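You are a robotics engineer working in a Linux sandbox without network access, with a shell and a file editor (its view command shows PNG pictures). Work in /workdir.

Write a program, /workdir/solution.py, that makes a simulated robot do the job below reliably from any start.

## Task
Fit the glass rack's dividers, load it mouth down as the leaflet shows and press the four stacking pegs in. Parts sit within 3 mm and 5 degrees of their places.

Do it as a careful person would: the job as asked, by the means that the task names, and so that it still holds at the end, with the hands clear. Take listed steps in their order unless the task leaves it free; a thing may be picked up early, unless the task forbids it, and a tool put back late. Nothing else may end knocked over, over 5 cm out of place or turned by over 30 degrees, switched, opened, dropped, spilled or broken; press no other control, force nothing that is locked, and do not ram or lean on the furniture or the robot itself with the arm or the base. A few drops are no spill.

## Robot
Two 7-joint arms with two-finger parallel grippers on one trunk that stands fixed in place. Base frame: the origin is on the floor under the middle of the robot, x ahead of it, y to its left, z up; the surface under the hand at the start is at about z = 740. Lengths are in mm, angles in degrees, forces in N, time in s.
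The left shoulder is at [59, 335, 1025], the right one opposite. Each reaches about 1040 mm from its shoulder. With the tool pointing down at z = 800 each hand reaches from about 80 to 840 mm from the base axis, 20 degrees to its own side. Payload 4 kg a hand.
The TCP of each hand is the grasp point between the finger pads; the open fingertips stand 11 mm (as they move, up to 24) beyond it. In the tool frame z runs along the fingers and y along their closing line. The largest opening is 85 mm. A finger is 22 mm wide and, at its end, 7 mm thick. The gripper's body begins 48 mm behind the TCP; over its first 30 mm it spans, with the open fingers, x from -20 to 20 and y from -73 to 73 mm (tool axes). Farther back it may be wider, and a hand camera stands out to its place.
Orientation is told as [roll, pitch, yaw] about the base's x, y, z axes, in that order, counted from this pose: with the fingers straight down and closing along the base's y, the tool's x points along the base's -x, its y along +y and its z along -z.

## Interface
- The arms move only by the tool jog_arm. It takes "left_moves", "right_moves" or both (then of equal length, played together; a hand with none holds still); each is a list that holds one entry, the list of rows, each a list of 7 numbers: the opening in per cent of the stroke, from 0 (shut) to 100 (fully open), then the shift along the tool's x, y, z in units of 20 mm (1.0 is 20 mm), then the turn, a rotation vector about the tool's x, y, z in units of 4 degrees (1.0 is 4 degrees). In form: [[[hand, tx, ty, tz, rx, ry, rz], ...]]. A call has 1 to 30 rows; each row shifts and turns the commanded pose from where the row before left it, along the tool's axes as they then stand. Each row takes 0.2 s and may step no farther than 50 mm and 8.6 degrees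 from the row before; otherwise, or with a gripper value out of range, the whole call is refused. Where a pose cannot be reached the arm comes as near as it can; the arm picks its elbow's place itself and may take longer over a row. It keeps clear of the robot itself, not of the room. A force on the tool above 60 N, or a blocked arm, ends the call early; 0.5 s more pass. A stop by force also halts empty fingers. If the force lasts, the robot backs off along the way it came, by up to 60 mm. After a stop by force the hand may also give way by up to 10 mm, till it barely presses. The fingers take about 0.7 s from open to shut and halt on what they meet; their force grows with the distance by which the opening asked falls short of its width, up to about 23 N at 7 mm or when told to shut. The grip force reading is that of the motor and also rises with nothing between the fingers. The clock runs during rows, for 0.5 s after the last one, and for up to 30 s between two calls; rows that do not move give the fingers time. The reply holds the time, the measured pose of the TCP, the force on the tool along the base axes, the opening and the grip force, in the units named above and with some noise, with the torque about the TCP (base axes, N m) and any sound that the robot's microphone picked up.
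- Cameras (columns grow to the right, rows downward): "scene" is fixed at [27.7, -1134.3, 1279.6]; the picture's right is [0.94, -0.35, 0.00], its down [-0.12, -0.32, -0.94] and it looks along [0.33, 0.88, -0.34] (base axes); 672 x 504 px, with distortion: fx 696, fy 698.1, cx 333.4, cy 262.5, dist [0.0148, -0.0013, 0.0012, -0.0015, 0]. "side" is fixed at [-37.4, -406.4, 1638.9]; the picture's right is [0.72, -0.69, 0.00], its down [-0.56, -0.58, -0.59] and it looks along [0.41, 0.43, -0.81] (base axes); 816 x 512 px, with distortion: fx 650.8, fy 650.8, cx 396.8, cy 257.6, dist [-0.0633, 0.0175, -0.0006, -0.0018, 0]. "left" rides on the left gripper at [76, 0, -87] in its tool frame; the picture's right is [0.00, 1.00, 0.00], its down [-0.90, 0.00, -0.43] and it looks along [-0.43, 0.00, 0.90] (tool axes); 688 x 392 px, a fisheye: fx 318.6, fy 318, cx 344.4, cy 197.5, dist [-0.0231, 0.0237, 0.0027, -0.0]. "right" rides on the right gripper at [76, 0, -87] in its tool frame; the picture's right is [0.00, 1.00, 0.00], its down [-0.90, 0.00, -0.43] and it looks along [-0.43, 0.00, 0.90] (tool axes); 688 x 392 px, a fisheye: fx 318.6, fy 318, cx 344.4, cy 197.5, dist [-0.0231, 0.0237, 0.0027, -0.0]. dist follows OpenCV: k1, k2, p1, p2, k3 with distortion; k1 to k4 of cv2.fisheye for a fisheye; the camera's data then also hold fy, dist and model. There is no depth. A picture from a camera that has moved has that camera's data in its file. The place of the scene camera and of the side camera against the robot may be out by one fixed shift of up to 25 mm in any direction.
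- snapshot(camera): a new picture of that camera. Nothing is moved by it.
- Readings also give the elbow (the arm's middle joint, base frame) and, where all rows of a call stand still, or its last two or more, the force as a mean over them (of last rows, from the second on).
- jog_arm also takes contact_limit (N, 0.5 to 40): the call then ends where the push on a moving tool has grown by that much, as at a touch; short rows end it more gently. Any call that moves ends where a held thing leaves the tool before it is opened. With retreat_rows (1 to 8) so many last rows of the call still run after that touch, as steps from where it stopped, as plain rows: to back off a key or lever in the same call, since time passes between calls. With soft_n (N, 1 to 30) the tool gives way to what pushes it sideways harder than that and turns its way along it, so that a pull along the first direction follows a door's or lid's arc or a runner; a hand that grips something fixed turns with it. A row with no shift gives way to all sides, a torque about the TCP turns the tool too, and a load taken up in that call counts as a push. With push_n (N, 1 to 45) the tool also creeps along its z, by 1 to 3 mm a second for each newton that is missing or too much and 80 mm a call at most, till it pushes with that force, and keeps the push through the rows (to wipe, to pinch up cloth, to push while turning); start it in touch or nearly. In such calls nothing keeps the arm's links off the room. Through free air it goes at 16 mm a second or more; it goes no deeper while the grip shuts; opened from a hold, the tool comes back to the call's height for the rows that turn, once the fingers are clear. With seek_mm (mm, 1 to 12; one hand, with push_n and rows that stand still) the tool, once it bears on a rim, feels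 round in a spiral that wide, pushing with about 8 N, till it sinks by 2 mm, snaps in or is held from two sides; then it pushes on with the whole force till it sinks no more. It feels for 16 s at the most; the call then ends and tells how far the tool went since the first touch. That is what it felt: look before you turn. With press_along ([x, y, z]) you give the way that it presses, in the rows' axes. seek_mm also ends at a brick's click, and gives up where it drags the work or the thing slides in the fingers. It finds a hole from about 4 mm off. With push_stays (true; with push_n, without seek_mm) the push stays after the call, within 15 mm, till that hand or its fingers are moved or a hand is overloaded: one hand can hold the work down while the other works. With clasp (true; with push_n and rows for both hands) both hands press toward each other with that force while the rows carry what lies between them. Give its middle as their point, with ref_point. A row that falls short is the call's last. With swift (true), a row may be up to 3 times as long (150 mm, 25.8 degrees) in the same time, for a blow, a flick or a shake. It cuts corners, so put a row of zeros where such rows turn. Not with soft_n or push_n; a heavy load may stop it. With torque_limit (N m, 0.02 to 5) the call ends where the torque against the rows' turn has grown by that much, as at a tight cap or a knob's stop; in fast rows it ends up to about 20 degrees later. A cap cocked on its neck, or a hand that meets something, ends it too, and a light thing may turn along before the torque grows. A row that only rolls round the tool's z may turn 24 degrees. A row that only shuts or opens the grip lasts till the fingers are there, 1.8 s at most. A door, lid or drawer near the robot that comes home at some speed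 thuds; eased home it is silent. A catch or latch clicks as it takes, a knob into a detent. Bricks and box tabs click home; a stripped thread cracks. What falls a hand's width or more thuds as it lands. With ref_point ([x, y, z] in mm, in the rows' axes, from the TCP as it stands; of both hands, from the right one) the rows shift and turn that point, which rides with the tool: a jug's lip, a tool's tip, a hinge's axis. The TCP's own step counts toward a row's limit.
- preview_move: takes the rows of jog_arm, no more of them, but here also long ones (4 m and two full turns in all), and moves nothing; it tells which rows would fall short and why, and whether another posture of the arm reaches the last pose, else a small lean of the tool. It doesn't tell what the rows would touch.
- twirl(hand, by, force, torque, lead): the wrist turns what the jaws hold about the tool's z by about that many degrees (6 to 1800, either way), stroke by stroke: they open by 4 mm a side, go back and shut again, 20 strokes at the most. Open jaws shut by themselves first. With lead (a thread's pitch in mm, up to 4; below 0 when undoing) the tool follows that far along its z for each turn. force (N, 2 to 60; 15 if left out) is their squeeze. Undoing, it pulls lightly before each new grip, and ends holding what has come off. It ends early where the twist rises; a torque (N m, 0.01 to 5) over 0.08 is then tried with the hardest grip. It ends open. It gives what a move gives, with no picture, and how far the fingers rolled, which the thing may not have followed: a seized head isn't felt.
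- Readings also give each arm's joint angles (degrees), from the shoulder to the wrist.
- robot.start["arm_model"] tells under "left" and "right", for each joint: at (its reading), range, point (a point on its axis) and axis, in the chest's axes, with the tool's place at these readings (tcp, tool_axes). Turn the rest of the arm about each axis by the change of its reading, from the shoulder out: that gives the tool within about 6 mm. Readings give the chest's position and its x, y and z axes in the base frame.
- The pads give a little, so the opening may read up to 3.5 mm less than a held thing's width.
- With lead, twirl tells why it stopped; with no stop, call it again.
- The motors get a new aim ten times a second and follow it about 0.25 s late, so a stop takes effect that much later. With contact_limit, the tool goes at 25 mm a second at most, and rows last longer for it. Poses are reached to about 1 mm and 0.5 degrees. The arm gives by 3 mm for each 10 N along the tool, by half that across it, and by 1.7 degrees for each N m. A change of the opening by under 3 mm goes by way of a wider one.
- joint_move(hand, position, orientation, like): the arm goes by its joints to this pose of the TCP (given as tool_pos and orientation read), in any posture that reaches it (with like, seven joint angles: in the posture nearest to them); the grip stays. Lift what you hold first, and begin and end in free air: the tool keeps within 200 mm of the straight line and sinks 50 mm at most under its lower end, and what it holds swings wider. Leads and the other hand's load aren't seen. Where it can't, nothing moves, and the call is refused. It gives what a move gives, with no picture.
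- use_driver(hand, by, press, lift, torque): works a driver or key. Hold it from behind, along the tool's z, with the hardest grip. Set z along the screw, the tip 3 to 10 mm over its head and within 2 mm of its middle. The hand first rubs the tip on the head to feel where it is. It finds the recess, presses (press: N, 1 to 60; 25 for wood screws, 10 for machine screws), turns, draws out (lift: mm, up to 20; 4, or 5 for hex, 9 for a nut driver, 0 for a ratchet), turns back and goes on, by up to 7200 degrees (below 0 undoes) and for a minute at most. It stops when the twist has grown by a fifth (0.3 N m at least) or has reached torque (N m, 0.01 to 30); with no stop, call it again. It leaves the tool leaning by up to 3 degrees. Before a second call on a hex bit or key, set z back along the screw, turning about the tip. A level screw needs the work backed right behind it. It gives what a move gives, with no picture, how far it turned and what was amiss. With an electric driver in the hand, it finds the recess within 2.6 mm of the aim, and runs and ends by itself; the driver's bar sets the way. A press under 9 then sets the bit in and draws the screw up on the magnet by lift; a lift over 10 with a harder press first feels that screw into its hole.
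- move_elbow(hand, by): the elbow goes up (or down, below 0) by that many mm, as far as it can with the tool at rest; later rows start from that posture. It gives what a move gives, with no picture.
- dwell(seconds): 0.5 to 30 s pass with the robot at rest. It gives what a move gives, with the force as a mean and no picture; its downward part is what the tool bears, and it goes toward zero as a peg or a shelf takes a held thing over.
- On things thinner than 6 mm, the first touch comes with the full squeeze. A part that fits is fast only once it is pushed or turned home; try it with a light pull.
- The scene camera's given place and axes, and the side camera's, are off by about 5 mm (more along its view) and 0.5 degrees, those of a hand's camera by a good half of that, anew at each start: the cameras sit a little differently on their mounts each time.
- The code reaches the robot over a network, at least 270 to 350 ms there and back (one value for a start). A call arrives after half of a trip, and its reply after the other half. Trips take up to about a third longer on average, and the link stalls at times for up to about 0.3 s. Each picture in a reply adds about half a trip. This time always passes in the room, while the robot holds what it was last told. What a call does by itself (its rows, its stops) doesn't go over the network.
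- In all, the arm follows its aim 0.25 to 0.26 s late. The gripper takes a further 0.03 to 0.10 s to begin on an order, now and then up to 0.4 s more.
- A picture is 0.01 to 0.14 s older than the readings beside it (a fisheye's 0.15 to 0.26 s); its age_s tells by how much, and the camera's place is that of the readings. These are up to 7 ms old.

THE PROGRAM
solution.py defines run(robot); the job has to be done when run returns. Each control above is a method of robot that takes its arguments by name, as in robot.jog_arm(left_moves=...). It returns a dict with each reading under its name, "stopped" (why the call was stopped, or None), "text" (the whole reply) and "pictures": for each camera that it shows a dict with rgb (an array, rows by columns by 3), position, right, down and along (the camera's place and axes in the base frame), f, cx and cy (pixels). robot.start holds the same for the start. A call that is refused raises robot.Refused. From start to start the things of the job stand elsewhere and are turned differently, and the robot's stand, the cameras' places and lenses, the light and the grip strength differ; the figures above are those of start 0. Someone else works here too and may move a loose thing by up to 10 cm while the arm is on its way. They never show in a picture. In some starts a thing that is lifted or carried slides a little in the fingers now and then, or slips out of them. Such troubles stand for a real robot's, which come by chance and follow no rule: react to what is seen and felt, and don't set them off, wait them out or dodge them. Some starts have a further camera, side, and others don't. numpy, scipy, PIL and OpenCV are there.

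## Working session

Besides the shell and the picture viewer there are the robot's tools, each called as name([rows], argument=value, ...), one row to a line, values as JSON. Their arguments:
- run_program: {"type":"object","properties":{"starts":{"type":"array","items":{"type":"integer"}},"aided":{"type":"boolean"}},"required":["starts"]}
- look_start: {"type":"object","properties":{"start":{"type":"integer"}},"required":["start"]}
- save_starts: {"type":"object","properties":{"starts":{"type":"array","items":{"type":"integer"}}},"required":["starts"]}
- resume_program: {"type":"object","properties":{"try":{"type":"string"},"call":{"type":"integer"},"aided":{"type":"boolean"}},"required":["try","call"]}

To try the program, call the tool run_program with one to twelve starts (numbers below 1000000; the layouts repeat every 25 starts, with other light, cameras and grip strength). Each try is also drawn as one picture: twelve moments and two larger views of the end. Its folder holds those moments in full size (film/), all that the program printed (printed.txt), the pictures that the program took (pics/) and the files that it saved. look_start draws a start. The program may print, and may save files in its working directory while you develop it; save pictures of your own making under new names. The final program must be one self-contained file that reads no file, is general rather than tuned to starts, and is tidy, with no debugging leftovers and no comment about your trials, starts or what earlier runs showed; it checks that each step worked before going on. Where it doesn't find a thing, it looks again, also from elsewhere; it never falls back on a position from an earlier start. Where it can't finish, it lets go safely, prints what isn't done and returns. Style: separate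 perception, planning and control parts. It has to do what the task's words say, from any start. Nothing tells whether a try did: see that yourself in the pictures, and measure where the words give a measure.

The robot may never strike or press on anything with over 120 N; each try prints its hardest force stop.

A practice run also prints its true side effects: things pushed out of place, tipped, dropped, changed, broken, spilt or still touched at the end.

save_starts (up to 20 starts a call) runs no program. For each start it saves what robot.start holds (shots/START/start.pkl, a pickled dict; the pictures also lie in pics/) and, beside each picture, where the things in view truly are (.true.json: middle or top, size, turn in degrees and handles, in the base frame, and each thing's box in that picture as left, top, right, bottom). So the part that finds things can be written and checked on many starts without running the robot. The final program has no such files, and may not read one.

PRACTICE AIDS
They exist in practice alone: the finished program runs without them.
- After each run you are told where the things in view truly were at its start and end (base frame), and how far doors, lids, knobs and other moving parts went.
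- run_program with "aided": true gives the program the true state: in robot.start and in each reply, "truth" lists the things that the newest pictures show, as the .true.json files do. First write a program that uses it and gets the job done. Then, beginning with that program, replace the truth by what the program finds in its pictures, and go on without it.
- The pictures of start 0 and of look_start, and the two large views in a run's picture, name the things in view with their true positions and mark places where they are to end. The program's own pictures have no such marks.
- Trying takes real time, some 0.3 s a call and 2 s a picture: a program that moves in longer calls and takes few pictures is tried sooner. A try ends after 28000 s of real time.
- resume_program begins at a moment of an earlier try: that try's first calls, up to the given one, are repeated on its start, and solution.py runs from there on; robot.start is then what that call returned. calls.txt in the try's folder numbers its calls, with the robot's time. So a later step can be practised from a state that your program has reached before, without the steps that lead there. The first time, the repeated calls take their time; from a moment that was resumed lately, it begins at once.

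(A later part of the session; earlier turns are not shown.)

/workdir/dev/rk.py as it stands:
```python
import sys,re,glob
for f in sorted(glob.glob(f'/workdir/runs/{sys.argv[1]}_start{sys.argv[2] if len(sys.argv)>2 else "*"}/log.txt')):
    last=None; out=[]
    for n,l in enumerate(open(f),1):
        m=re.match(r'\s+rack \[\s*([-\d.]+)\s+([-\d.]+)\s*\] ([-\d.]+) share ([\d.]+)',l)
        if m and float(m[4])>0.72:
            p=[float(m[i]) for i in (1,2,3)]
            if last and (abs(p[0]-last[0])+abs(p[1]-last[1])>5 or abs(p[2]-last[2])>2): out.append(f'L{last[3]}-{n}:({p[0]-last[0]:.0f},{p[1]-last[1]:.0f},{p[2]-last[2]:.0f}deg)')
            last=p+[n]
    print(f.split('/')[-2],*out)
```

run_program(starts=[12,13,14,15,16,17,153,154,157,159,160,161])

```text
start 12: the program ran to its end; ended at 835 s after 515 calls; force stops 0; side effects: none; picture: runs/017_start12/film.png
truly, at the start (base frame, mm): 
truly, at the end (base frame, mm): glass rack middle [444.0, -3.0, 770.0], turned 6.0 degrees; blue divider middle [441.0, 29.0, 773.0], turned -174.0 degrees; yellow divider middle [411.0, -8.0, 773.0], turned -84.0 degrees; blue divider middle [447.0, -37.0, 773.0], turned -174.0 degrees; yellow divider middle [477.0, -1.0, 773.0], turned -84.0 degrees; brass measure middle [516.0, -62.0, 784.0], turned 96.0 degrees; brass measure middle [385.0, -76.0, 784.0], turned 96.0 degrees; brass measure middle [450.0, -68.0, 784.0], turned 96.0 degrees; green beaker middle [444.0, -3.0, 787.0], turned 35.0 degrees; green beaker middle [509.0, 3.0, 787.0], turned 98.0 degrees; green beaker middle [378.0, -10.0, 787.0], turned 96.0 degrees; tasting glass middle [503.0, 69.0, 790.0], turned 95.0 degrees; tasting glass middle [437.0, 62.0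, 790.0], turned 95.0 degrees; tasting glass middle [371.0, 57.0, 790.0], turned 95.0 degrees; stacking peg middle [562.0, -100.0, 815.0], turned -5.0 degrees; stacking peg middle [541.0, 115.0, 815.0], turned 130.0 degrees

start 13: the program ran to its end; ended at 983 s after 583 calls; force stops 0; side effects: none; picture: runs/017_start13/film.png
truly, at the start (base frame, mm): 
truly, at the end (base frame, mm): glass rack middle [529.0, 94.0, 770.0], turned -91.0 degrees; blue divider middle [496.0, 95.0, 773.0], turned -91.0 degrees; yellow divider middle [528.0, 61.0, 773.0], turned -1.0 degrees; blue divider middle [562.0, 93.0, 773.0], turned -91.0 degrees; yellow divider middle [529.0, 127.0, 773.0], turned -1.0 degrees; brass measure middle [464.0, 161.0, 784.0], turned 88.0 degrees; brass measure middle [461.0, 29.0, 784.0], turned 88.0 degrees; brass measure middle [462.0, 95.0, 784.0], turned 102.0 degrees; green beaker middle [527.0, 29.0, 787.0], turned 87.0 degrees; green beaker middle [528.0, 94.0, 787.0], turned 88.0 degrees; green beaker middle [530.0, 160.0, 787.0], turned 82.0 degrees; tasting glass middle [593.0, 27.0, 790.0], turned 88.0 degrees; tasting glass middle [595.0, 93.0, 790.0], turned 27.0 degrees; tasting glass middle [596.0, 159.0, 790.0], turned -47.0 degrees; stacking peg middle [639.0, 200.0, 814.0], turned 63.0 degrees; stacking peg middle [419.0, -11.0, 815.0], turned -62.0 degrees

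start 14: the program ran to its end; ended at 936 s after 566 calls; force stops 0; side effects: none; picture: runs/017_start14/film.png
truly, at the start (base frame, mm): glass rack middle [468.0, -39.0, 770.0], turned -90.0 degrees; blue divider middle [640.0, 241.0, 771.0], turned -91.0 degrees; yellow divider middle [585.0, 241.0, 771.0], turned -91.0 degrees; blue divider middle [530.0, 242.0, 771.0], turned -91.0 degrees; yellow divider middle [475.0, 243.0, 771.0], turned -91.0 degrees; brass measure middle [608.0, -266.0, 782.0], turned 89.0 degrees; brass measure middle [505.0, -430.0, 782.0], turned 89.0 degrees; brass measure middle [406.0, -346.0, 782.0], turned 89.0 degrees; green beaker middle [606.0, -349.0, 785.0], turned 89.0 degrees; green beaker middle [508.0, -264.0, 785.0], turned 89.0 degrees; green beaker middle [405.0, -429.0, 785.0], turned 89.0 degrees; tasting glass middle [408.0, -263.0, 788.0], turned 89.0 degrees; tasting glass middle [506.0, -347.0, 788.0], turned 89.0 degrees; tasting glass middle [605.0, -432.0, 788.0], turned 89.0 degrees; stacking peg middle [358.0, 184.0, 771.0], turned 149.0 degrees; stacking peg middle [504.0, 201.0, 771.0], turned -71.0 degrees
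truly, at the end (base frame, mm): glass rack middle [468.0, -43.0, 770.0], turned -90.0 degrees; blue divider middle [435.0, -43.0, 773.0], turned -90.0 degrees; yellow divider middle [469.0, -10.0, 773.0], turned 0.0 degrees; blue divider middle [501.0, -43.0, 773.0], turned -90.0 degrees; yellow divider middle [469.0, -76.0, 773.0], turned 180.0 degrees; brass measure middle [403.0, 22.0, 784.0], turned 120.0 degrees; brass measure middle [403.0, -108.0, 784.0], turned 52.0 degrees; brass measure middle [402.0, -43.0, 784.0], turned 74.0 degrees; green beaker middle [468.0, -44.0, 787.0], turned 88.0 degrees; green beaker middle [468.0, 23.0, 787.0], turned 92.0 degrees; green beaker middle [468.0, -110.0, 787.0], turned 93.0 degrees; tasting glass middle [535.0, 24.0, 790.0], turned 88.0 degrees; tasting glass middle [534.0, -43.0, 790.0], turned 44.0 degrees; tasting glass middle [534.0, -110.0, 790.0], turned 93.0 degrees; stacking peg middle [577.0, 65.0, 815.0], turned 148.0 degrees; stacking peg middle [360.0, -150.0, 815.0], turned -71.0 degrees

start 15: the program ran to its end; ended at 857 s after 532 calls; force stops 0; side effects: none; picture: runs/017_start15/film.png
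truly, at the start (base frame, mm): glass rack middle [397.0, 53.0, 770.0], turned -90.0 degrees; blue divider middle [571.0, 348.0, 771.0], turned -94.0 degrees; yellow divider middle [516.0, 352.0, 771.0], turned -94.0 degrees; blue divider middle [461.0, 356.0, 771.0], turned -94.0 degrees; yellow divider middle [407.0, 360.0, 771.0], turned -94.0 degrees; brass measure middle [509.0, -156.0, 782.0], turned 86.0 degrees; brass measure middle [397.0, -314.0, 782.0], turned 86.0 degrees; brass measure middle [303.0, -224.0, 782.0], turned 86.0 degrees; green beaker middle [503.0, -239.0, 785.0], turned 86.0 degrees; green beaker middle [409.0, -149.0, 785.0], turned 86.0 degrees; green beaker middle [297.0, -307.0, 785.0], turned 86.0 degrees; tasting glass middle [309.0, -141.0, 788.0], turned 86.0 degrees; tasting glass middle [403.0, -231.0, 788.0], turned 86.0 degrees; tasting glass middle [497.0, -322.0, 788.0], turned 86.0 degrees; stacking peg middle [216.0, 423.0, 767.0], turned 38.0 degrees; stacking peg middle [501.0, 226.0, 771.0], turned -116.0 degrees
truly, at the end (base frame, mm): glass rack middle [396.0, 53.0, 770.0], turned -90.0 degrees; blue divider middle [364.0, 53.0, 773.0], turned -90.0 degrees; yellow divider middle [396.0, 86.0, 773.0], turned 180.0 degrees; blue divider middle [430.0, 53.0, 773.0], turned -90.0 degrees; yellow divider middle [397.0, 20.0, 773.0], turned -180.0 degrees; brass measure middle [331.0, 119.0, 784.0], turned 86.0 degrees; brass measure middle [330.0, -13.0, 784.0], turned 85.0 degrees; brass measure middle [331.0, 53.0, 784.0], turned 86.0 degrees; green beaker middle [396.0, 52.0, 787.0], turned 86.0 degrees; green beaker middle [397.0, 120.0, 787.0], turned 86.0 degrees; green beaker middle [396.0, -12.0, 787.0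], turned 56.0 degrees; tasting glass middle [463.0, 120.0, 790.0], turned 86.0 degrees; tasting glass middle [460.0, 54.0, 790.0], turned 86.0 degrees; tasting glass middle [463.0, -12.0, 790.0], turned 86.0 degrees; stacking peg middle [289.0, -55.0, 815.0], turned 39.0 degrees; stacking peg middle [504.0, -55.0, 815.0], turned -116.0 degrees

start 16: the program ran to its end; ended at 788 s after 480 calls; force stops 0; side effects: none; picture: runs/017_start16/film.png
truly, at the start (base frame, mm): 
truly, at the end (base frame, mm): glass rack middle [414.0, -33.0, 770.0], turned -178.0 degrees; blue divider middle [413.0, 0.0, 773.0], turned -178.0 degrees; yellow divider middle [380.0, -34.0, 773.0], turned -88.0 degrees; blue divider middle [415.0, -66.0, 773.0], turned -178.0 degrees; yellow divider middle [447.0, -32.0, 773.0], turned -88.0 degrees; brass measure middle [479.0, 34.0, 784.0], turned 92.0 degrees; brass measure middle [412.0, 33.0, 784.0], turned 92.0 degrees; brass measure middle [347.0, 31.0, 784.0], turned 92.0 degrees; green beaker middle [481.0, -30.0, 787.0], turned 92.0 degrees; green beaker middle [348.0, -35.0, 787.0], turned 92.0 degrees; green beaker middle [414.0, -33.0, 787.0], turned 92.0 degrees; tasting glass middle [482.0, -97.0, 790.0], turned 91.0 degrees; tasting glass middle [416.0, -99.0, 790.0], turned 92.0 degrees; tasting glass middle [350.0, -101.0, 790.0], turned 47.0 degrees; stacking peg middle [526.0, -137.0, 815.0], turned -177.0 degrees; stacking peg middle [303.0, 72.0, 815.0], turned 31.0 degrees

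start 17: the program ran to its end; ended at 864 s after 524 calls; force stops 0; side effects: none; picture: runs/017_start17/film.png
truly, at the start (base frame, mm): 
truly, at the end (base frame, mm): glass rack middle [457.0, -14.0, 770.0], turned -90.0 degrees; blue divider middle [424.0, -14.0, 773.0], turned -90.0 degrees; yellow divider middle [457.0, 19.0, 773.0], turned 0.0 degrees; blue divider middle [490.0, -14.0, 773.0], turned -90.0 degrees; yellow divider middle [457.0, -47.0, 773.0], turned -180.0 degrees; brass measure middle [392.0, 52.0, 784.0], turned 121.0 degrees; brass measure middle [392.0, -81.0, 784.0], turned 91.0 degrees; brass measure middle [390.0, -14.0, 784.0], turned 91.0 degrees; green beaker middle [457.0, -80.0, 787.0], turned 91.0 degrees; green beaker middle [456.0, 52.0, 787.0], turned 91.0 degrees; green beaker middle [456.0, -13.0, 787.0], turned 61.0 degrees; tasting glass middle [522.0, 53.0, 790.0], turned 90.0 degrees; tasting glass middle [524.0, -13.0, 790.0], turned 91.0 degrees; tasting glass middle [523.0, -79.0, 790.0], turned 75.0 degrees; stacking peg middle [350.0, -122.0, 815.0], turned -167.0 degrees; stacking peg middle [349.0, 94.0, 815.0], turned 125.0 degrees

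start 153: the program ran to its end; ended at 856 s after 509 calls; force stops 0; side effects: none; picture: runs/017_start153/film.png
truly, at the start (base frame, mm): 
truly, at the end (base frame, mm): glass rack middle [460.0, 54.0, 770.0], turned -90.0 degrees; blue divider middle [427.0, 54.0, 773.0], turned -90.0 degrees; yellow divider middle [460.0, 87.0, 773.0], turned 180.0 degrees; blue divider middle [493.0, 54.0, 773.0], turned -90.0 degrees; yellow divider middle [460.0, 21.0, 773.0], turned -180.0 degrees; brass measure middle [394.0, 122.0, 784.0], turned 88.0 degrees; brass measure middle [392.0, 55.0, 784.0], turned 88.0 degrees; brass measure middle [393.0, -12.0, 784.0], turned -62.0 degrees; green beaker middle [461.0, 54.0, 787.0], turned 88.0 degrees; green beaker middle [460.0, 121.0, 787.0], turned 88.0 degrees; green beaker middle [460.0, -12.0, 787.0], turned 88.0 degrees; tasting glass middle [525.0, 121.0, 790.0], turned 88.0 degrees; tasting glass middle [526.0, 55.0, 790.0], turned 88.0 degrees; tasting glass middle [526.0, -12.0, 790.0], turned 88.0 degrees; stacking peg middle [568.0, 162.0, 815.0], turned 5.0 degrees; stacking peg middle [352.0, -53.0, 815.0], turned 176.0 degrees

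start 154: the program ran to its end; ended at 1046 s after 654 calls; force stops 0; side effects: none; picture: runs/017_start154/film.png
truly, at the start (base frame, mm): glass rack middle [567.0, -98.0, 770.0], turned -80.0 degrees; blue divider middle [680.0, 195.0, 771.0], turned -90.0 degrees; yellow divider middle [625.0, 195.0, 771.0], turned -90.0 degrees; blue divider middle [570.0, 195.0, 771.0], turned -90.0 degrees; yellow divider middle [515.0, 195.0, 771.0], turned -90.0 degrees; brass measure middle [655.0, -312.0, 782.0], turned 90.0 degrees; brass measure middle [555.0, -478.0, 782.0], turned 90.0 degrees; brass measure middle [455.0, -395.0, 782.0], turned 90.0 degrees; green beaker middle [655.0, -395.0, 785.0], turned 90.0 degrees; green beaker middle [555.0, -312.0, 785.0], turned 90.0 degrees; green beaker middle [455.0, -478.0, 785.0], turned 90.0 degrees; tasting glass middle [455.0, -312.0, 788.0], turned 90.0 degrees; tasting glass middle [555.0, -395.0, 788.0], turned 90.0 degrees; tasting glass middle [655.0, -478.0, 788.0], turned 90.0 degrees; stacking peg middle [762.0, 201.0, 749.0], turned 83.0 degrees; stacking peg middle [388.0, 18.0, 767.0], turned 75.0 degrees
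truly, at the end (base frame, mm): glass rack middle [567.0, -99.0, 770.0], turned -80.0 degrees; blue divider middle [600.0, -93.0, 773.0], turned -80.0 degrees; yellow divider middle [562.0, -67.0, 773.0], turned -170.0 degrees; blue divider middle [535.0, -104.0, 773.0], turned -80.0 degrees; yellow divider middle [573.0, -131.0, 773.0], turned -171.0 degrees; brass measure middle [491.0, -44.0, 784.0], turned 137.0 degrees; brass measure middle [512.0, -176.0, 784.0], turned 99.0 degrees; brass measure middle [502.0, -110.0, 784.0], turned 85.0 degrees; green beaker middle [568.0, -100.0, 787.0], turned 54.0 degrees; green beaker middle [556.0, -35.0, 787.0], turned 131.0 degrees; green beaker middle [578.0, -165.0, 787.0], turned 84.0 degrees; tasting glass middle [621.0, -23.0, 790.0], turned 84.0 degrees; tasting glass middle [632.0, -87.0, 790.0], turned 55.0 degrees; tasting glass middle [643.0, -153.0, 790.0], turned 84.0 degrees; stacking peg middle [479.0, -224.0, 815.0], turned 91.0 degrees; stacking peg middle [656.0, 26.0, 815.0], turned 69.0 degrees

start 157: the program ran to its end; ended at 949 s after 576 calls; force stops 0; side effects: none; picture: runs/017_start157/film.png
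truly, at the start (base frame, mm): 
truly, at the end (base frame, mm): glass rack middle [428.0, -42.0, 770.0], turned -79.0 degrees; blue divider middle [396.0, -48.0, 773.0], turned -79.0 degrees; yellow divider middle [423.0, -10.0, 773.0], turned -169.0 degrees; blue divider middle [461.0, -36.0, 773.0], turned -79.0 degrees; yellow divider middle [435.0, -74.0, 773.0], turned -169.0 degrees; brass measure middle [351.0, 11.0, 784.0], turned 86.0 degrees; brass measure middle [377.0, -120.0, 784.0], turned 86.0 degrees; brass measure middle [364.0, -55.0, 784.0], turned 85.0 degrees; green beaker middle [429.0, -42.0, 787.0], turned 85.0 degrees; green beaker middle [417.0, 22.0, 787.0], turned 85.0 degrees; green beaker middle [442.0, -106.0, 787.0], turned 85.0 degrees; tasting glass middle [480.0, 36.0, 790.0], turned 55.0 degrees; tasting glass middle [492.0, -29.0, 790.0], turned 86.0 degrees; tasting glass middle [505.0, -95.0, 790.0], turned 85.0 degrees; stacking peg middle [302.0, 45.0, 815.0], turned -51.0 degrees; stacking peg middle [342.0, -168.0, 815.0], turned -101.0 degrees

start 159: the program ran to its end; ended at 965 s after 569 calls; force stops 0; side effects: none; picture: runs/017_start159/film.png
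truly, at the start (base frame, mm): 
truly, at the end (base frame, mm): glass rack middle [523.0, 64.0, 770.0], turned -89.0 degrees; blue divider middle [491.0, 63.0, 773.0], turned -89.0 degrees; yellow divider middle [524.0, 97.0, 773.0], turned -179.0 degrees; blue divider middle [557.0, 64.0, 773.0], turned -89.0 degrees; yellow divider middle [525.0, 31.0, 773.0], turned -179.0 degrees; brass measure middle [456.0, 128.0, 784.0], turned 121.0 degrees; brass measure middle [459.0, -3.0, 784.0], turned 60.0 degrees; brass measure middle [458.0, 63.0, 784.0], turned 90.0 degrees; green beaker middle [524.0, 64.0, 787.0], turned 90.0 degrees; green beaker middle [522.0, 131.0, 787.0], turned 106.0 degrees; green beaker middle [524.0, -2.0, 787.0], turned 60.0 degrees; tasting glass middle [590.0, 65.0, 790.0], turned 91.0 degrees; tasting glass middle [590.0, -2.0, 790.0], turned 91.0 degrees; tasting glass middle [589.0, 132.0, 790.0], turned 16.0 degrees; stacking peg middle [634.0, -42.0, 815.0], turned -63.0 degrees; stacking peg middle [414.0, 170.0, 815.0], turned -168.0 degrees

start 160: the program ran to its end; ended at 968 s after 582 calls; force stops 0; side effects: none; picture: runs/017_start160/film.png
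truly, at the start (base frame, mm): 
truly, at the end (base frame, mm): glass rack middle [505.0, -9.0, 770.0], turned -98.0 degrees; blue divider middle [473.0, -4.0, 773.0], turned -99.0 degrees; yellow divider middle [510.0, 23.0, 773.0], turned -9.0 degrees; blue divider middle [538.0, -14.0, 773.0], turned -99.0 degrees; yellow divider middle [500.0, -42.0, 773.0], turned -9.0 degrees; brass measure middle [449.0, 64.0, 784.0], turned 96.0 degrees; brass measure middle [430.0, -65.0, 784.0], turned 96.0 degrees; brass measure middle [441.0, -1.0, 784.0], turned 81.0 degrees; green beaker middle [506.0, -10.0, 787.0], turned 95.0 degrees; green beaker middle [515.0, 55.0, 787.0], turned 96.0 degrees; green beaker middle [496.0, -75.0, 787.0], turned 126.0 degrees; tasting glass middle [580.0, 46.0, 790.0], turned 96.0 degrees; tasting glass middle [571.0, -19.0, 790.0], turned 95.0 degrees; tasting glass middle [561.0, -85.0, 790.0], turned 80.0 degrees; stacking peg middle [628.0, 82.0, 815.0], turned -162.0 degrees; stacking peg middle [382.0, -100.0, 815.0], turned 160.0 degrees

start 161: the program ran to its end; ended at 876 s after 525 calls; force stops 0; side effects: none; picture: runs/017_start161/film.png
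truly, at the start (base frame, mm): glass rack middle [517.0, 15.0, 770.0], turned 91.0 degrees; blue divider middle [686.0, 298.0, 771.0], turned -91.0 degrees; yellow divider middle [631.0, 299.0, 771.0], turned -91.0 degrees; blue divider middle [576.0, 299.0, 771.0], turned -91.0 degrees; yellow divider middle [521.0, 300.0, 771.0], turned -91.0 degrees; brass measure middle [656.0, -209.0, 782.0], turned 89.0 degrees; brass measure middle [554.0, -373.0, 782.0], turned 89.0 degrees; brass measure middle [455.0, -289.0, 782.0], turned 89.0 degrees; green beaker middle [655.0, -292.0, 785.0], turned 89.0 degrees; green beaker middle [556.0, -207.0, 785.0], turned 89.0 degrees; green beaker middle [454.0, -372.0, 785.0], turned 89.0 degrees; tasting glass middle [456.0, -206.0, 788.0], turned 89.0 degrees; tasting glass middle [555.0, -290.0, 788.0], turned 89.0 degrees; tasting glass middle [654.0, -375.0, 788.0], turned 89.0 degrees; stacking peg middle [492.0, 272.0, 771.0], turned 72.0 degrees; stacking peg middle [718.0, 359.0, 771.0], turned -89.0 degrees
truly, at the end (base frame, mm): glass rack middle [517.0, 14.0, 770.0], turned 91.0 degrees; blue divider middle [485.0, 13.0, 773.0], turned -89.0 degrees; yellow divider middle [517.0, 46.0, 773.0], turned -179.0 degrees; blue divider middle [551.0, 15.0, 773.0], turned -89.0 degrees; yellow divider middle [518.0, -19.0, 773.0], turned -178.0 degrees; brass measure middle [582.0, 81.0, 784.0], turned 76.0 degrees; brass measure middle [585.0, -50.0, 784.0], turned 91.0 degrees; brass measure middle [584.0, 15.0, 784.0], turned 100.0 degrees; green beaker middle [517.0, 14.0, 787.0], turned 95.0 degrees; green beaker middle [516.0, 79.0, 787.0], turned 61.0 degrees; green beaker middle [519.0, -52.0, 787.0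], turned 122.0 degrees; tasting glass middle [449.0, 79.0, 790.0], turned 30.0 degrees; tasting glass middle [452.0, 13.0, 790.0], turned 91.0 degrees; tasting glass middle [453.0, -53.0, 790.0], turned 121.0 degrees; stacking peg middle [412.0, -97.0, 815.0], turned 75.0 degrees; stacking peg middle [406.0, 119.0, 815.0], turned -88.0 degrees
```

```bash
cd /workdir; cat dev/ev.sh; echo; cat dev/drift.py | head -40; W=170 N=60 dev/ev.sh 017 | grep -vE "no route|untwist|preview"; ls runs/017_start12 | grep -v pkl; cat runs/017_start*/printed.txt
```

```text
#!/bin/bash
# ev.sh run [starts...] : the notable events of each start
r=$1; shift
for s in ${@:-$(ls -d /workdir/runs/${r}_start* | sed 's/.*start//' | sort -n)}; do echo "== $s"; grep -nE '^!!|preview NO|RELAY|^END|Traceback|Error|thud' /workdir/runs/${r}_start$s/log.txt | sed 's/ ([0-9.]*s)//' | cut -c1-${W:-170} | awk '{k=$0; sub(/^[0-9]*:/,"",k); if(k!=p) print; p=k}' | head -${N:-14}; done

import re,sys,glob,numpy as np
np.set_printoptions(suppress=True,precision=1,linewidth=200)
for f in sorted(glob.glob(f'/workdir/runs/{sys.argv[1]}_start*/log.txt')):
    M={}; rack=[]; cur=None
    for l in open(f):
        m=re.match(r'MEASURE (\w+) \[(.*?)\] err.* fit ([\d.]+) d \[(.*?)\]',l)
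        if m and m[1] in('clear','green','brass'): M.setdefault((m[1],tuple(map(float,m[2].split()))),[]).append(np.array(m[4].split(),float)[:2])
        m=re.match(r'  rack \[(.*?)\] ([-\d.]+)',l)
        if m: cur=np.r_[np.array(m[1].split(),float),float(m[2])]
        if l.startswith('PLAN') and ' peg ' in l and not rack: rack=[cur]
    if len(M)<9 or not rack: continue
    print(f.split('/')[-2],'rack moved',cur-rack[0],' '.join('%s%.1f>%.1f'%(k[0][0],np.hypot(*v[0]),np.hypot(*v[-1])) for k,v in M.items()))
== 12
261:!! LOST green [ 505.3 -211.2  785.3]
262:!! FOUND green [ 530.2 -290.3  785.2] tilt 0 fit 0.90
263:!! SETBACK in fetch : the green beaker is no longer under the hand
576:END 17
== 13
256:!! LOST brass [607.3 -99.7 782.4]
283:!! FOUND brass [607.  -99.1 782. ] tilt 0 fit 0.85
319:     #309 r t528.0 n27 [ 431.  -167.   933.8] e [ -99.  -327.3   37.9] [  -0.   -0. -205.] F [-1.1  0.3  1.1] w 0.0   stopped in row 10 (right hand): the held thing l
320:!! SETBACK in put_in : the green beaker slipped out of the fingers
330:!! TUMBLED green [ 406.4 -261.2  785.7] ax[ -0.   0. 100.] x[64. 77. -0.] fit 1.00
331:!! EXAMINED [ 406.4 -261.3  785.6] t0 f1.00
450:!! LOST peg [333.5  47.4 749.8]
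451:!! SETBACK in fetch : the stacking peg or its neighbours are not where they were
551:!! TUMBLED peg [447.  106.  781.6] ax[-4. 98. 20.] x[ 94.  10. -32.] fit 0.38
552:!! EXAMINED 
564:!! TUMBLED peg [451.4  98.8 771. ] ax[ -3. -62. -78.] x[ 54. -67.  51.] fit 0.50
565:!! EXAMINED 
577:!! TUMBLED peg [622.1 246.8 768.3] ax[  0.  -1. 100.] x[ 96. -29.  -0.] fit 0.91
578:!! EXAMINED [622.1 247.2 767.6] t0 f0.78
635:END 17
== 14
60:!! TUMBLED peg [376.4 448.8 768.6] ax[ -0.   0. 100.] x[100.   4.   0.] fit 0.89
61:!! EXAMINED [357.3 184.  771.6] t0 f0.73 | [503.5 200.7 771.8] t0 f0.80 | [611.1 268.1 771.6] t0 f0.62 | [376.6 448.3 767.9] t0 f0.54
386:!! LOST brass [ 406.3 -346.3  782.2]
387:!! FOUND brass [ 483.9 -366.9  782.1] tilt 0 fit 0.98
388:!! SETBACK in fetch : the brass measure is no longer under the hand
427:!! SETBACK in put_in : the brass measure slipped out of the fingers
437:!! TUMBLED brass [ 515.8 -367.8  768.4] ax[19. 98. -3.] x[-78.  18.  60.] fit 0.97
438:!! EXAMINED [ 515.9 -367.9  767.9] t92 f0.97
441:RELAY PLAN right brass at [ 515.9 -367.9  767.9] tilt 92 cost 12.5 skew 0 open 66 tool [ 515.2 -377.6  778.2] [  -0.7    7.2 -101.3] end None None
451:!! HANDOVERS 8 (array([  61.2,  -24.9, -101.7]), array([-26.1,  -1.1,  40. ]), array([ 0.,  0., 78.]))
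628:END 17
== 15
587:END 17
== 16
536:END 17
== 17
579:END 17
== 153
563:END 17
== 154
266:!! LOST green [ 554.8 -311.8  785.3]
267:!! FOUND green [ 471.8 -334.1  785.3] tilt 0 fit 1.00
268:!! SETBACK in fetch : the green beaker is no longer under the hand
376:!! SETBACK in put_in : the brass measure slipped out of the fingers
387:!! TUMBLED brass [ 652.6 -315.7  782.8] ax[  1.   1. 100.] x[94. 35. -1.] fit 0.92
388:!! EXAMINED [ 455.  -394.3  782.1] t0 f0.66 | [ 555.3 -477.9  782.1] t0 f0.85 | [ 652.6 -315.7  782.5] t0 f0.89
462:!! SETBACK in put_in : the brass measure slipped out of the fingers
474:!! TUMBLED brass [ 511.2 -356.7  783.1] ax[ -0.   1. 100.] x[ 14. -99.   1.] fit 0.94
475:!! EXAMINED [ 511.1 -356.8  782.8] t0 f0.89
723:END 17
== 157
103:!! SETBACK in put_in : the blue divider met something on its way in
130:!! SETBACK in put_in : the blue divider met something on its way in
153:!! SETBACK in put_in : the blue divider met something on its way in
640:END 17
== 159
116:!! SETBACK in put_in : the yellow divider slipped out of the fingers
128:!! TUMBLED yellow [515.5 343.4 772. ] ax[ -0.   0. 100.] x[  -0. -100.    0.] fit 0.91
129:!! EXAMINED [625.7 345.3 771.1] t0 f0.91 | [515.5 343.4 771.8] t0 f0.91
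620:END 17
== 160
324:!! SETBACK in fetch : the green beaker is no longer under the hand
455:RELAY PLAN left peg at [711.3 227.4 749.5] tilt 90 cost 157.1 skew 0 open 25 tool [702.2 233.5 771.9] [-13.8 -29.9 183.7] end [609.7 504.8 772.6] [  0. -30. 180.]
641:END 17
== 161
581:END 17
calls.txt
film
film.png
log.txt
pics
printed.txt
solution.py
```

```bash
cd /workdir; python3 dev/drift.py 017 | tail -40; python3 dev/rk.py 017 | tail -30
```

```text
017_start12 rack moved [-0.3  0.6 -0.1] c0.4>0.8 c1.0>0.7 c0.8>1.8 g0.6>0.5 g0.9>0.9 g0.4>0.7 b0.4>0.6 b0.9>0.9 b1.1>1.0
017_start13 rack moved [-0.1  0.1  0. ] c0.8>0.1 c1.2>1.6 c0.7>0.7 g0.6>0.8 g0.6>0.4 g0.4>1.0 b0.5>0.1 b0.5>0.8 b0.7>0.8
017_start14 rack moved [-0.1  0.1  0. ] c1.3>0.7 c1.8>1.2 c0.4>1.3 g0.5>0.4 g1.2>1.0 g0.9>0.6 b1.4>0.4 b0.6>0.5 b1.0>0.5
017_start15 rack moved [-0.3  0.   0. ] c0.6>0.2 c1.8>1.7 c1.0>1.1 g0.7>0.9 g1.2>1.1 g0.4>0.6 b0.9>0.2 b0.6>0.6 b0.9>0.6
017_start153 rack moved [ 0.3  0.2 -0.1] c0.9>0.4 c0.4>0.2 c0.8>0.3 g0.8>1.1 g0.8>0.9 g0.4>0.3 b1.0>1.5 b0.6>1.3 b1.2>1.4
017_start154 rack moved [ 1.  -0.8  0. ] c0.6>1.2 c1.1>0.6 c0.6>0.2 g0.5>0.6 g0.8>1.1 g1.0>1.3 b1.2>1.9 b1.1>0.6 b1.2>0.8
017_start157 rack moved [-0.3  0.  -0.1] c1.2>1.0 c0.7>0.6 c0.6>1.4 g1.3>1.4 g0.9>0.9 g1.2>1.2 b0.4>0.5 b1.2>1.2 b0.9>1.4
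017_start159 rack moved [0.3 0.1 0.1] c0.4>0.6 c1.0>1.0 c1.4>1.4 g1.1>1.0 g0.2>0.4 g0.8>0.5 b0.8>0.9 b1.1>0.9 b0.3>0.1
017_start16 rack moved [ 0.1 -0.1  0.1] c0.4>0.4 c0.3>0.3 c0.3>0.5 g0.8>0.8 g0.9>1.0 g0.6>0.1 b1.7>1.8 b0.8>0.9 b0.9>0.8
017_start160 rack moved [-0.3  0.1  0.1] c0.7>0.9 c0.8>0.1 c0.7>0.9 g1.3>1.6 g1.7>1.6 g0.7>0.6 b1.3>0.9 b1.5>1.4 b0.1>1.1
017_start161 rack moved [-0.6 -0.3 -0.3] c0.6>0.4 c0.8>0.7 c0.6>0.6 g0.6>0.7 g0.6>0.5 g0.4>0.4 b0.2>0.6 b0.9>1.1 b1.0>0.8
017_start17 rack moved [ 0.3  0.5 -0.1] c0.4>1.2 c0.3>0.8 c0.6>1.4 g0.3>0.4 g1.0>0.9 g1.1>1.7 b1.7>0.8 b0.7>1.8 b1.3>2.2
017_start12
017_start13
017_start14
017_start15
017_start153
017_start154
017_start157 L87-99:(-1,4,-0deg)
017_start159
017_start16
017_start160
017_start161
017_start17
```

```bash
cd /workdir; sed -n 84,175p runs/017_start157/log.txt | cut -c1-230
```

```text
     #96 l t172.2 n23 [398.6 -53.5 869.7] e [-0.8  0.1  0.1] [  0.   0. 101.] F [ 0.5  0.4 -0.1] w 2.5    
     look v027 left [398.6 -53.5 869.7] call 97
     look v028 right [ 400.1 -242.   960.3] call 98
  rack [431.7 -47.2] 11.21 share 0.96 (0.0s)
  INHAND blue [-1.4  0.1 52.3] ax[  -1    1 -100] yaw0.3 fit 0.72 (0.1s)
  slid 2.2 (0.2s)
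     #99 l t174.6 n2 [399.5 -53.9 864.3] e [-0.4  0.6  0. ] [ -3.  -0. 101.] F [-0.3  1.   0.4] w 2.5    
     #100 l t175.9 n2 [399.5 -54.  864.1] e [-0.6  0.9 -0.2] [ -3.  -0. 101.] F [-0.1  0.2  0. ] w 2.5    
     #101 l t179.5 n14 [400.7 -55.5 836.8] e [ 0.6 -0.   2.5] [  0.  -0. 102.] F [1.2 1.4 3.6] w 2.5  {'contact_limit': 10.0}  
     #102 l t181.4 n7 [399.9 -55.7 825.2] e [ 0.4 -0.2 20.5] [  1.   0. 102.] F [0.2 1.  1. ] w 2.5  {'contact_limit': 10.0} stopped in row 5 (left hand): the force on the tool changed by as much as was asked; the commanded pose n
     #103 l t182.8 n5 [400.  -55.9 825.2] e [-0.1 -0.4 17.9] [  1.   1. 101.] F [-0.1  1.1  2.6] w 2.5  {'contact_limit': 10.0} stopped in row 3 (left hand): the force on the tool changed by as much as was asked; the commanded pos
     #104 l t185.9 n11 [399.5 -55.2 894.8] e [-0.6  0.3 -0.5] [  1.   1. 101.] F [ 0.  -0.2 -0.7] w 2.5    
     look v029 left [399.5 -55.2 894.8] call 105
     look v030 right [ 400.1 -242.   960.3] call 106
  rack [431.7 -49.5] 10.71 share 0.55 (0.0s)
  rack [430.5 -43. ] 10.71 share 0.88 (0.0s)
  rack [430.5 -43. ] 10.72 share 0.89 (0.0s)
  INHAND blue [ 9.3  0.2 49.8] ax[-31   1 -95] yaw0.2 fit 0.83 (0.4s)
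  slid 31.7 (1.1s)
!! SETBACK in put_in : the blue divider met something on its way in
!! no route left [399.9 -55.4 895.1] [  0.7   0.5 101.4] -> [399.8 -55.4 868.2] [ 17.5   3.8 100.8] (0.0s)
!! no route left [399.9 -55.4 895.1] [  0.7   0.5 101.4] -> [399.8 -55.4 868.2] [ 17.5   3.8 100.8] (0.0s)
!! no route left [399.9 -55.4 895.1] [  0.7   0.5 101.4] -> [399.8 -55.4 868.2] [ 17.5   3.8 100.8] (0.0s)
     #109 l t194.6 n24 [ 443.6  436.  1032.2] e [-1.4  0.3  2.2] [0. 0. 0.] F [ 0.2 -0.4 -0.9] w 2.5    
!! untwist left -> [ 444.8  436.  1029.8] [-62.  29. -72.  92.  28.  80. 167.] (0.0s)
!! no route left [ 444.8  436.  1029.8] [0.2 0.3 0.1] -> [399.8 -55.4 868.2] [ 17.5   3.8 100.8] (0.0s)
     #112 r t200.1 n13 [ 445.7 -463.8 1030.4] e [0.7 0.5 0.4] [ 0. -0.  0.] F [ 0.8  0.1 -0.1] w 85.2    
     #114 l t206.2 n24 [399.5 -55.9 870. ] e [-0.3 -0.5  1.8] [ 17.   3. 101.] F [-0.3 -0.2 -0.8] w 3.4    
     #116 r t209.8 n12 [ 370.  -258.9  962.5] e [-0.6  0.1  1.1] [ 41.  -7. -10.] F [-0.3  0.2  0.5] w 85.2    
     look v031 left [399.5 -55.9 870. ] call 117
     look v032 right [ 370.  -258.9  962.5] call 118
  rack [430.4 -43.2] 10.81 share 0.89 (0.0s)
  INHAND blue [ 7.8  0.2 50.6] ax[-31   1 -95] yaw0.3 fit 0.82 (0.1s)
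  slid 1.8 (0.3s)
     #119 l t212.3 n2 [399.7 -57.2 863.4] e [-0.3 -0.9  0.4] [ 14.   3. 101.] F [-0.3  0.4 -0.7] w 2.6    
     #120 l t213.5 n2 [399.8 -55.5 863.4] e [-0.5  0.3  0.7] [ 14.   3. 101.] F [ 0.8 -0.1  0. ] w 2.6    
     #121 l t214.7 n2 [400.4 -56.8 863. ] e [ 0.1 -0.3  0.4] [ 14.   3. 101.] F [-0.4 -0.2  0.2] w 2.6    
     #122 l t218.4 n14 [400.7 -57.4 834.2] e [ 0.5 -0.2  1.6] [ 17.   4. 101.] F [0. 1. 2.] w 2.6  {'contact_limit': 10.0}  
     #123 l t220.2 n7 [400.8 -58.  826.2] e [ 0.9 -0.9 21.6] [ 18.   4. 101.] F [0.1 1.4 2.4] w 2.6  {'contact_limit': 10.0} stopped in row 5 (left hand): the force on the tool changed by as much as was asked; the commanded pose n
     #124 l t221.6 n6 [400.6 -57.9 826.2] e [ 0.4 -0.7 20.6] [ 18.   4. 101.] F [0.4 0.2 0.3] w 2.6  {'contact_limit': 10.0} stopped in row 3 (left hand): the force on the tool changed by as much as was asked; the commanded pose n
     #125 l t224.4 n10 [400.3 -57.6 892.3] e [ 0.1 -0.4 -1.3] [ 18.   4. 101.] F [-0.9 -0.8 -0.3] w 2.6    
     look v033 left [400.3 -57.6 892.3] call 126
     look v034 right [ 370.  -259.   962.5] call 127
  rack [429.7 -40.1] 10.35 share 0.90 (0.0s)
  INHAND blue [17.4  0.2 47.9] ax[-57   1 -82] yaw0.2 fit 0.74 (0.2s)
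  slid 32.2 (0.3s)
!! SETBACK in put_in : the blue divider met something on its way in
     #129 l t231.8 n24 [ 444.5  437.  1030.8] e [-0.5  0.4  0.8] [-0.  0.  0.] F [ 0.4 -0.1  0.4] w 2.6    
     #131 r t235.4 n12 [ 444.9 -463.2 1031.4] e [-0.1  0.2  1.4] [ 0. -0.  0.] F [ 0.3 -0.7 -0.3] w 85.2    
!! untwist right -> [ 444.7 -463.2 1030.1] [-67.  36. -81.  91.  36.  83. 164.] (0.0s)
     #135 r t240.6 n12 [ 371.  -255.   959.6] e [ 1.1  0.2 -0.1] [ 41.  -7. -10.] F [0.1 0.7 0.1] w 85.2    
     #137 l t247.9 n30 [404.6  66.5 901. ] e [-0.2  0.7 -0.5] [-27.  -6. 222.] F [ 0.  -0.3  0.2] w 2.6    
     #138 l t251.4 n13 [394.7 -32.2 867.2] e [0.5 0.9 0. ] [-34.  -7. 280.] F [-0.3  0.  -1.6] w 2.6    
     look v035 left [394.7 -32.2 867.2] call 139
     look v036 right [ 371.1 -254.9  959.6] call 140
  rack [429.6 -40.1] 10.34 share 0.97 (0.0s)
  INHAND blue [20.5  0.2 46. ] ax[-58   0 -82] yaw-0.1 fit 0.76 (0.1s)
  slid 3.7 (0.2s)
     #141 l t253.9 n2 [395.5 -36.  861.4] e [ 0.7 -0.4  0.7] [-38.  -7. 280.] F [-0.1  0.4 -1.3] w 2.6 TW[ -5.  42. -51. 123. -67.  -3. -62.]   
     #142 l t255.2 n2 [394.6 -35.2 860.3] e [0.2 0.1 0. ] [-38.  -7. 280.] F [-0.4  0.6  0. ] w 2.6 TW[ -5.  43. -51. 123. -66.  -3. -62.]   
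     #143 l t258.8 n14 [396.1 -36.6 832.6] e [ 1.1 -0.2  1.2] [-35.  -7. 280.] F [-0.1  0.6  2.9] w 2.6 TW[ -0.  44. -46. 122. -68.  -4. -61.] {'contact_limit': 10.0}  
     #144 l t260.7 n7 [395.8 -36.4 820.6] e [ 1.5 -0.2 17. ] [-35.  -7. 280.] F [ 0.7 -0.8  0.3] w 2.6 TW[ -2.  48. -50. 122. -65.  -9. -62.] {'contact_limit': 10.0} stopped in row 5 (left hand): the force on the tool changed by a
     #145 l t262.1 n5 [395.3 -36.8 820.7] e [ 0.3 -0.4 16.3] [-34.  -7. 280.] F [ 0.3 -0.4 -0.2] w 2.6 TW[ -1.  47. -48. 122. -66.  -8. -62.] {'contact_limit': 10.0} stopped in row 3 (left hand): the force on the tool changed by a
     #146 l t265.2 n11 [394.5 -36.  891.7] e [-0.5  0.4 -0.7] [-35.  -6. 280.] F [0.  1.1 1. ] w 2.6    
     look v037 left [394.5 -36.  891.7] call 147
     look v038 right [ 370.9 -255.1  959.6] call 148
  rack [429.6 -40.1] 10.35 share 0.86 (0.0s)
  INHAND blue [10.8  0.2 48.8] ax[-31   0 -95] yaw-0.2 fit 0.86 (0.5s)
  slid 32.3 (0.6s)
!! SETBACK in put_in : the blue divider met something on its way in
     #150 l t274.0 n30 [ 434.7  338.3 1000.3] e [ 0.3  1.2 -0.7] [-8. -1. 59.] F [ 0.2 -0.1 -0.4] w 2.6    
     #151 l t277.5 n13 [ 445.6  437.1 1030.4] e [0.6 0.5 0.4] [0. 0. 0.] F [ 1.   0.5 -0.9] w 2.6    
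     #153 r t281.2 n12 [ 445.3 -463.9 1031.2] e [ 0.3 -0.6  1.2] [ 0.  0. -0.] F [0.4 0.3 0.5] w 85.2    
!! untwist right -> [ 444.5 -463.2 1030. ] [-67.  36. -80.  91.  36.  84. 164.] (0.0s)
     #157 r t287.7 n19 [ 331.8 -263.1  924.4] e [ 0.  -0.5 -0.9] [ 56.  -2. -55.] F [-0.3 -0.2 -0.3] w 85.2    
     #159 l t293.7 n24 [396.9 -50.2 868. ] e [-1.3  0.6  0.2] [ 18.   3. 100.] F [-0.3  0.1 -0.4] w 2.6    
     look v039 left [396.9 -50.2 868. ] call 160
     look v040 right [ 331.8 -263.1  924.4] call 161
  rack [429.4 -40.1] 10.40 share 0.91 (0.0s)
  INHAND blue [ 8.5  0.2 50.1] ax[-32   0 -95] yaw0.1 fit 0.82 (0.1s)
  slid 3.0 (0.2s)
     #162 l t296.2 n2 [398.1 -51.9 862.5] e [-0.5  0.8 -0.1] [ 15.   3. 100.] F [-0.3  0.3 -0.2] w 2.6    
     #163 l t297.4 n2 [398.6 -52.7 862.2] e [-0.2  0.4 -0.5] [ 15.   3. 101.] F [ 0.4  0.  -0.5] w 2.6    
     #164 l t301.1 n14 [398.6 -53.1 831.8] e [-0.1  0.4 -0.4] [ 18.   4. 101.] F [-0.7  1.  -0.1] w 2.6  {'contact_limit': 10.0}  
     #165 l t303.3 n7 [398.4 -54.3 805.1] e [-0.4 -0.5 -0.4] [ 18.   4. 100.] F [ 0.6 -0.8  0.2] w 2.6  {'contact_limit': 10.0}  
     #166 l t305.0 n4 [398.1 -54.  796.3] e [-0.9 -0.8  3.8] [ 18.   3. 101.] F [0.  1.7 7.5] w 2.6  {'contact_limit': 10.0}  
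     #167 l t306.2 n2 [397.9 -54.3 796.4] e [-0.2 -0.3  0.1] [ 18.   3. 101.] F [2.3 1.2 0.1] w 2.6    
     #168 l t307.6 n2 [397.6 -54.5 796.4] e [-0.4 -0.4  0.1] [ 18.   3. 101.] F [-0.5 -0.4 -0.4] w 14.0    
     #169 l t310.3 n9 [396.8 -54.2 886.2] e [-1.1  0.1 -0.2] [ 18.   3. 101.] F [ 0.1 -0.4 -0.4] w 14.0    
     look v041 left [396.8 -54.2 886.2] call 170
     look v042 right [ 331.8 -263.1  924.4] call 171
  rack [428.6 -41.5] 10.55 share 0.95 (0.0s)
```

```bash
cd /workdir; grep -E "SURVEY" -A1 runs/017_start13/log.txt | tr '|' '\n' | grep peg; sed -n 440,640p runs/017_start13/log.txt | grep -vE "^     #|look v|rack \[|INHAND|slid|MEASURE"| cut -c1-200
```

```text
 peg [444.9 338.4 771.7] t0 f1.00 
 peg [529.5 255.8 767.5] t0 f0.81 
 peg [333.5  47.4 749.8] t91 f0.75 
 peg [344.4  75.6 767.5] t0 f0.71 
PLAN right peg at [333.5  47.4 749.8] tilt 91 cost 103.1 skew 0 open 40 tool [333.8  48.3 770.7] [  -1.1    0.4 -109.3] end [402.7 199.9 814.3] [  21.3  -87.4 -166.3] (8.5s)
  recheck p[ 0.1  0.2 -0.1]:0.71 (0.2s)
!! LOST peg [333.5  47.4 749.8]
!! SETBACK in fetch : the stacking peg or its neighbours are not where they were
PLAN left peg at [529.5 255.8 767.5] tilt 0 cost 5.9 skew 0 open 40 tool [529.5 255.8 789.3] [ 0. -0. 30.] end [634.1 -16.  835.7] [ 0.  -0.  43.7] (1.4s)
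  recheck p[0.2 1.  0. ]:0.95 p[-0.   0.2 -0.1]:0.92 (0.3s)
HELD peg w 18.8 in hand [ 0.1  0.1 50.3] ax[   0   -1 -100] yaw-150.1 (1.9s)
PLAN right peg at [344.5  75.8 767.4] tilt 0 cost -6.8 skew 0 open 40 tool [344.5  75.8 789.2] [ -0.   0. -60.] end [423.  205.2 835.7] [  0.   -0.  -61.3] (0.5s)
  recheck p[ 0.1  0.1 -0. ]:0.82 (0.2s)
HELD peg w 18.8 in hand [-0.4  0.  48.5] ax[   0    0 -100] yaw119.8 (0.9s)
PLAN left peg at [444.8 339.3 771.5] tilt 0 cost 4.6 skew 0 open 40 tool [444.8 339.3 793.3] [-0. -0. 30.] end [418.2 -11.3 835.7] [ 0.  -0.  28.8] (1.2s)
  recheck p[ 0.3 -0.9  0. ]:1.00 (0.2s)
HELD peg w 19.3 in hand [-0.5  0.  48.8] ax[   0    0 -100] yaw-150.0 (1.7s)
  stray peg [451.9 104.4 770. ] (0.0s)
!! TUMBLED peg [447.  106.  781.6] ax[-4. 98. 20.] x[ 94.  10. -32.] fit 0.38 (2.0s)
!! EXAMINED  (2.0s)
  recheck  (0.1s)
  stray peg [453.3 106.8 770. ] (0.0s)
!! TUMBLED peg [451.4  98.8 771. ] ax[ -3. -62. -78.] x[ 54. -67.  51.] fit 0.50 (1.8s)
!! EXAMINED  (1.8s)
  recheck  (0.7s)
  stray peg [621.7 250.7 770. ] (0.0s)
!! TUMBLED peg [622.1 246.8 768.3] ax[  0.  -1. 100.] x[ 96. -29.  -0.] fit 0.91 (1.7s)
!! EXAMINED [622.1 247.2 767.6] t0 f0.78 (1.9s)
  recheck p[ 0.  0. -0.]:0.78 (0.0s)
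!! no route right [ 444.8 -418.  1029.5] [-0.  -0.1 -0. ] -> [647.9 -10.4 958.5] [42.  0.  0.] (0.0s)
PLAN left peg at [622.1 247.2 767.6] tilt 0 cost 5.1 skew 0 open 40 tool [622.1 247.1 789.5] [ 0.3  0.  87.9] end [638.5 200.3 835.7] [ 0.  -0.  88.8] (9.3s)
  recheck p[-0.1  0.1 -0.2]:0.92 (0.0s)
HELD peg w 18.7 in hand [ 1.3  0.  49.3] ax[   0    0 -100] yaw-75.0 (9.6s)
END 17
```

```bash
cd /workdir; sed -n 95,104p runs/017_start157/calls.txt | cut -c1-200; sed -n 72,84p runs/017_start157/log.txt | cut -c1-230; cat > solution.py <<'E'
def run(robot):
    for cam in ('left','right','scene'):
        r=robot.snapshot(camera=cam)
        for t in r.get('truth',[]):
            if 'rack' in str(t.get('name',t)) or 'blue' in str(t.get('name',t)): print(cam,t)
    print({k:v for k,v in robot.start.items() if k.startswith('left')})
E
```

```text
95 166.7 s preview_move
96 172.2 s jog_arm
97 172.5 s snapshot
98 173.1 s snapshot
99 174.6 s jog_arm
100 175.9 s jog_arm
101 179.5 s jog_arm
102 181.4 s jog_arm
103 182.8 s jog_arm
104 185.9 s jog_arm
PLAN left blue at [629.5 245.  771.3] tilt 0 cost 1.1 skew 0 open 24 tool [629.5 245.1 796.6] [-0.2 -0.1 89.8] end [399.3 -53.5 798.4] [  0.   -0.  101.3] (0.5s)
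     #85 l t154.6 n13 [628.1 245.9 888.6] e [-1.2  0.5  2. ] [-0. -0. 90.] F [ 0.4 -0.1  0.1] w 24.0    
     look v025 left [628.1 245.9 888.6] call 86
  recheck b[-0.1  0.4  0. ]:1.00 y[-0.5  0.2  0. ]:0.90 (0.1s)
     #87 l t156.8 n3 [628.3 244.7 838.2] e [-1.  -0.9 -0.4] [-0.  0. 90.] F [0.3 1.3 0.5] w 24.0    
     look v026 left [628.3 244.7 838.2] call 88
     #89 l t158.8 n2 [629.7 246.9 839. ] e [ 0.1  0.8 -0. ] [-0. -0. 90.] F [0.  0.3 1. ] w 24.0    
     #90 l t160.0 n2 [628.9 244.5 839. ] e [-0.1 -0.7  0.2] [-0. -0. 90.] F [ 0.9  0.2 -0.4] w 24.0    
     #91 l t161.3 n2 [628.9 246.6 838.7] e [-0.2  0.6  0.1] [-0. -0. 90.] F [-0.1  0.1  0.8] w 24.0    
     #92 l t164.1 n10 [629.2 245.5 795.9] e [-0.2  0.4 -0.8] [-0. -0. 90.] F [-0.3  0.8  1. ] w 24.0  {'contact_limit': 4.0}  
     #93 l t165.7 n2 [629.4 245.4 796. ] e [ 0.1  0.1 -0.4] [ 0. -0. 90.] F [0.5 0.2 0.7] w 2.5    
HELD blue w 2.5 in hand [ 0.2 -0.1 51.6] ax[  -1    0 -100] yaw-0.0 (0.9s)
     #96 l t172.2 n23 [398.6 -53.5 869.7] e [-0.8  0.1  0.1] [  0.   0. 101.] F [ 0.5  0.4 -0.1] w 2.5    
```

resume_program(try="017_start157", call=100, aided=true)

```text
start 157: the program ran to its end; ended at 178 s after 3 calls; force stops 0; side effects: crate lower0 is still touched; picture: runs/018_start157/film.png
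truly, at the start (base frame, mm): 
truly, at the end (base frame, mm): 
{'left_tool_pos': [399.6, -54.1, 863.9], 'left_orientation': [0.4, 2.8, 101.5], 'left_ft_force': [0.1, -1.0, -0.1], 'left_wrist_torque': [-0.01, 0.01, 0.04], 'left_grip_width': 2.7, 'left_finger_force': 23.9, 'left_joint angles': [34.0, 38.7, -21.6, 90.1, 14.9, 51.8, 18.5], 'left_elbow': [280.3, 186.4, 1356.6], "left joints allow a turn about the tool's z of": [190.0, -250.0]}
```

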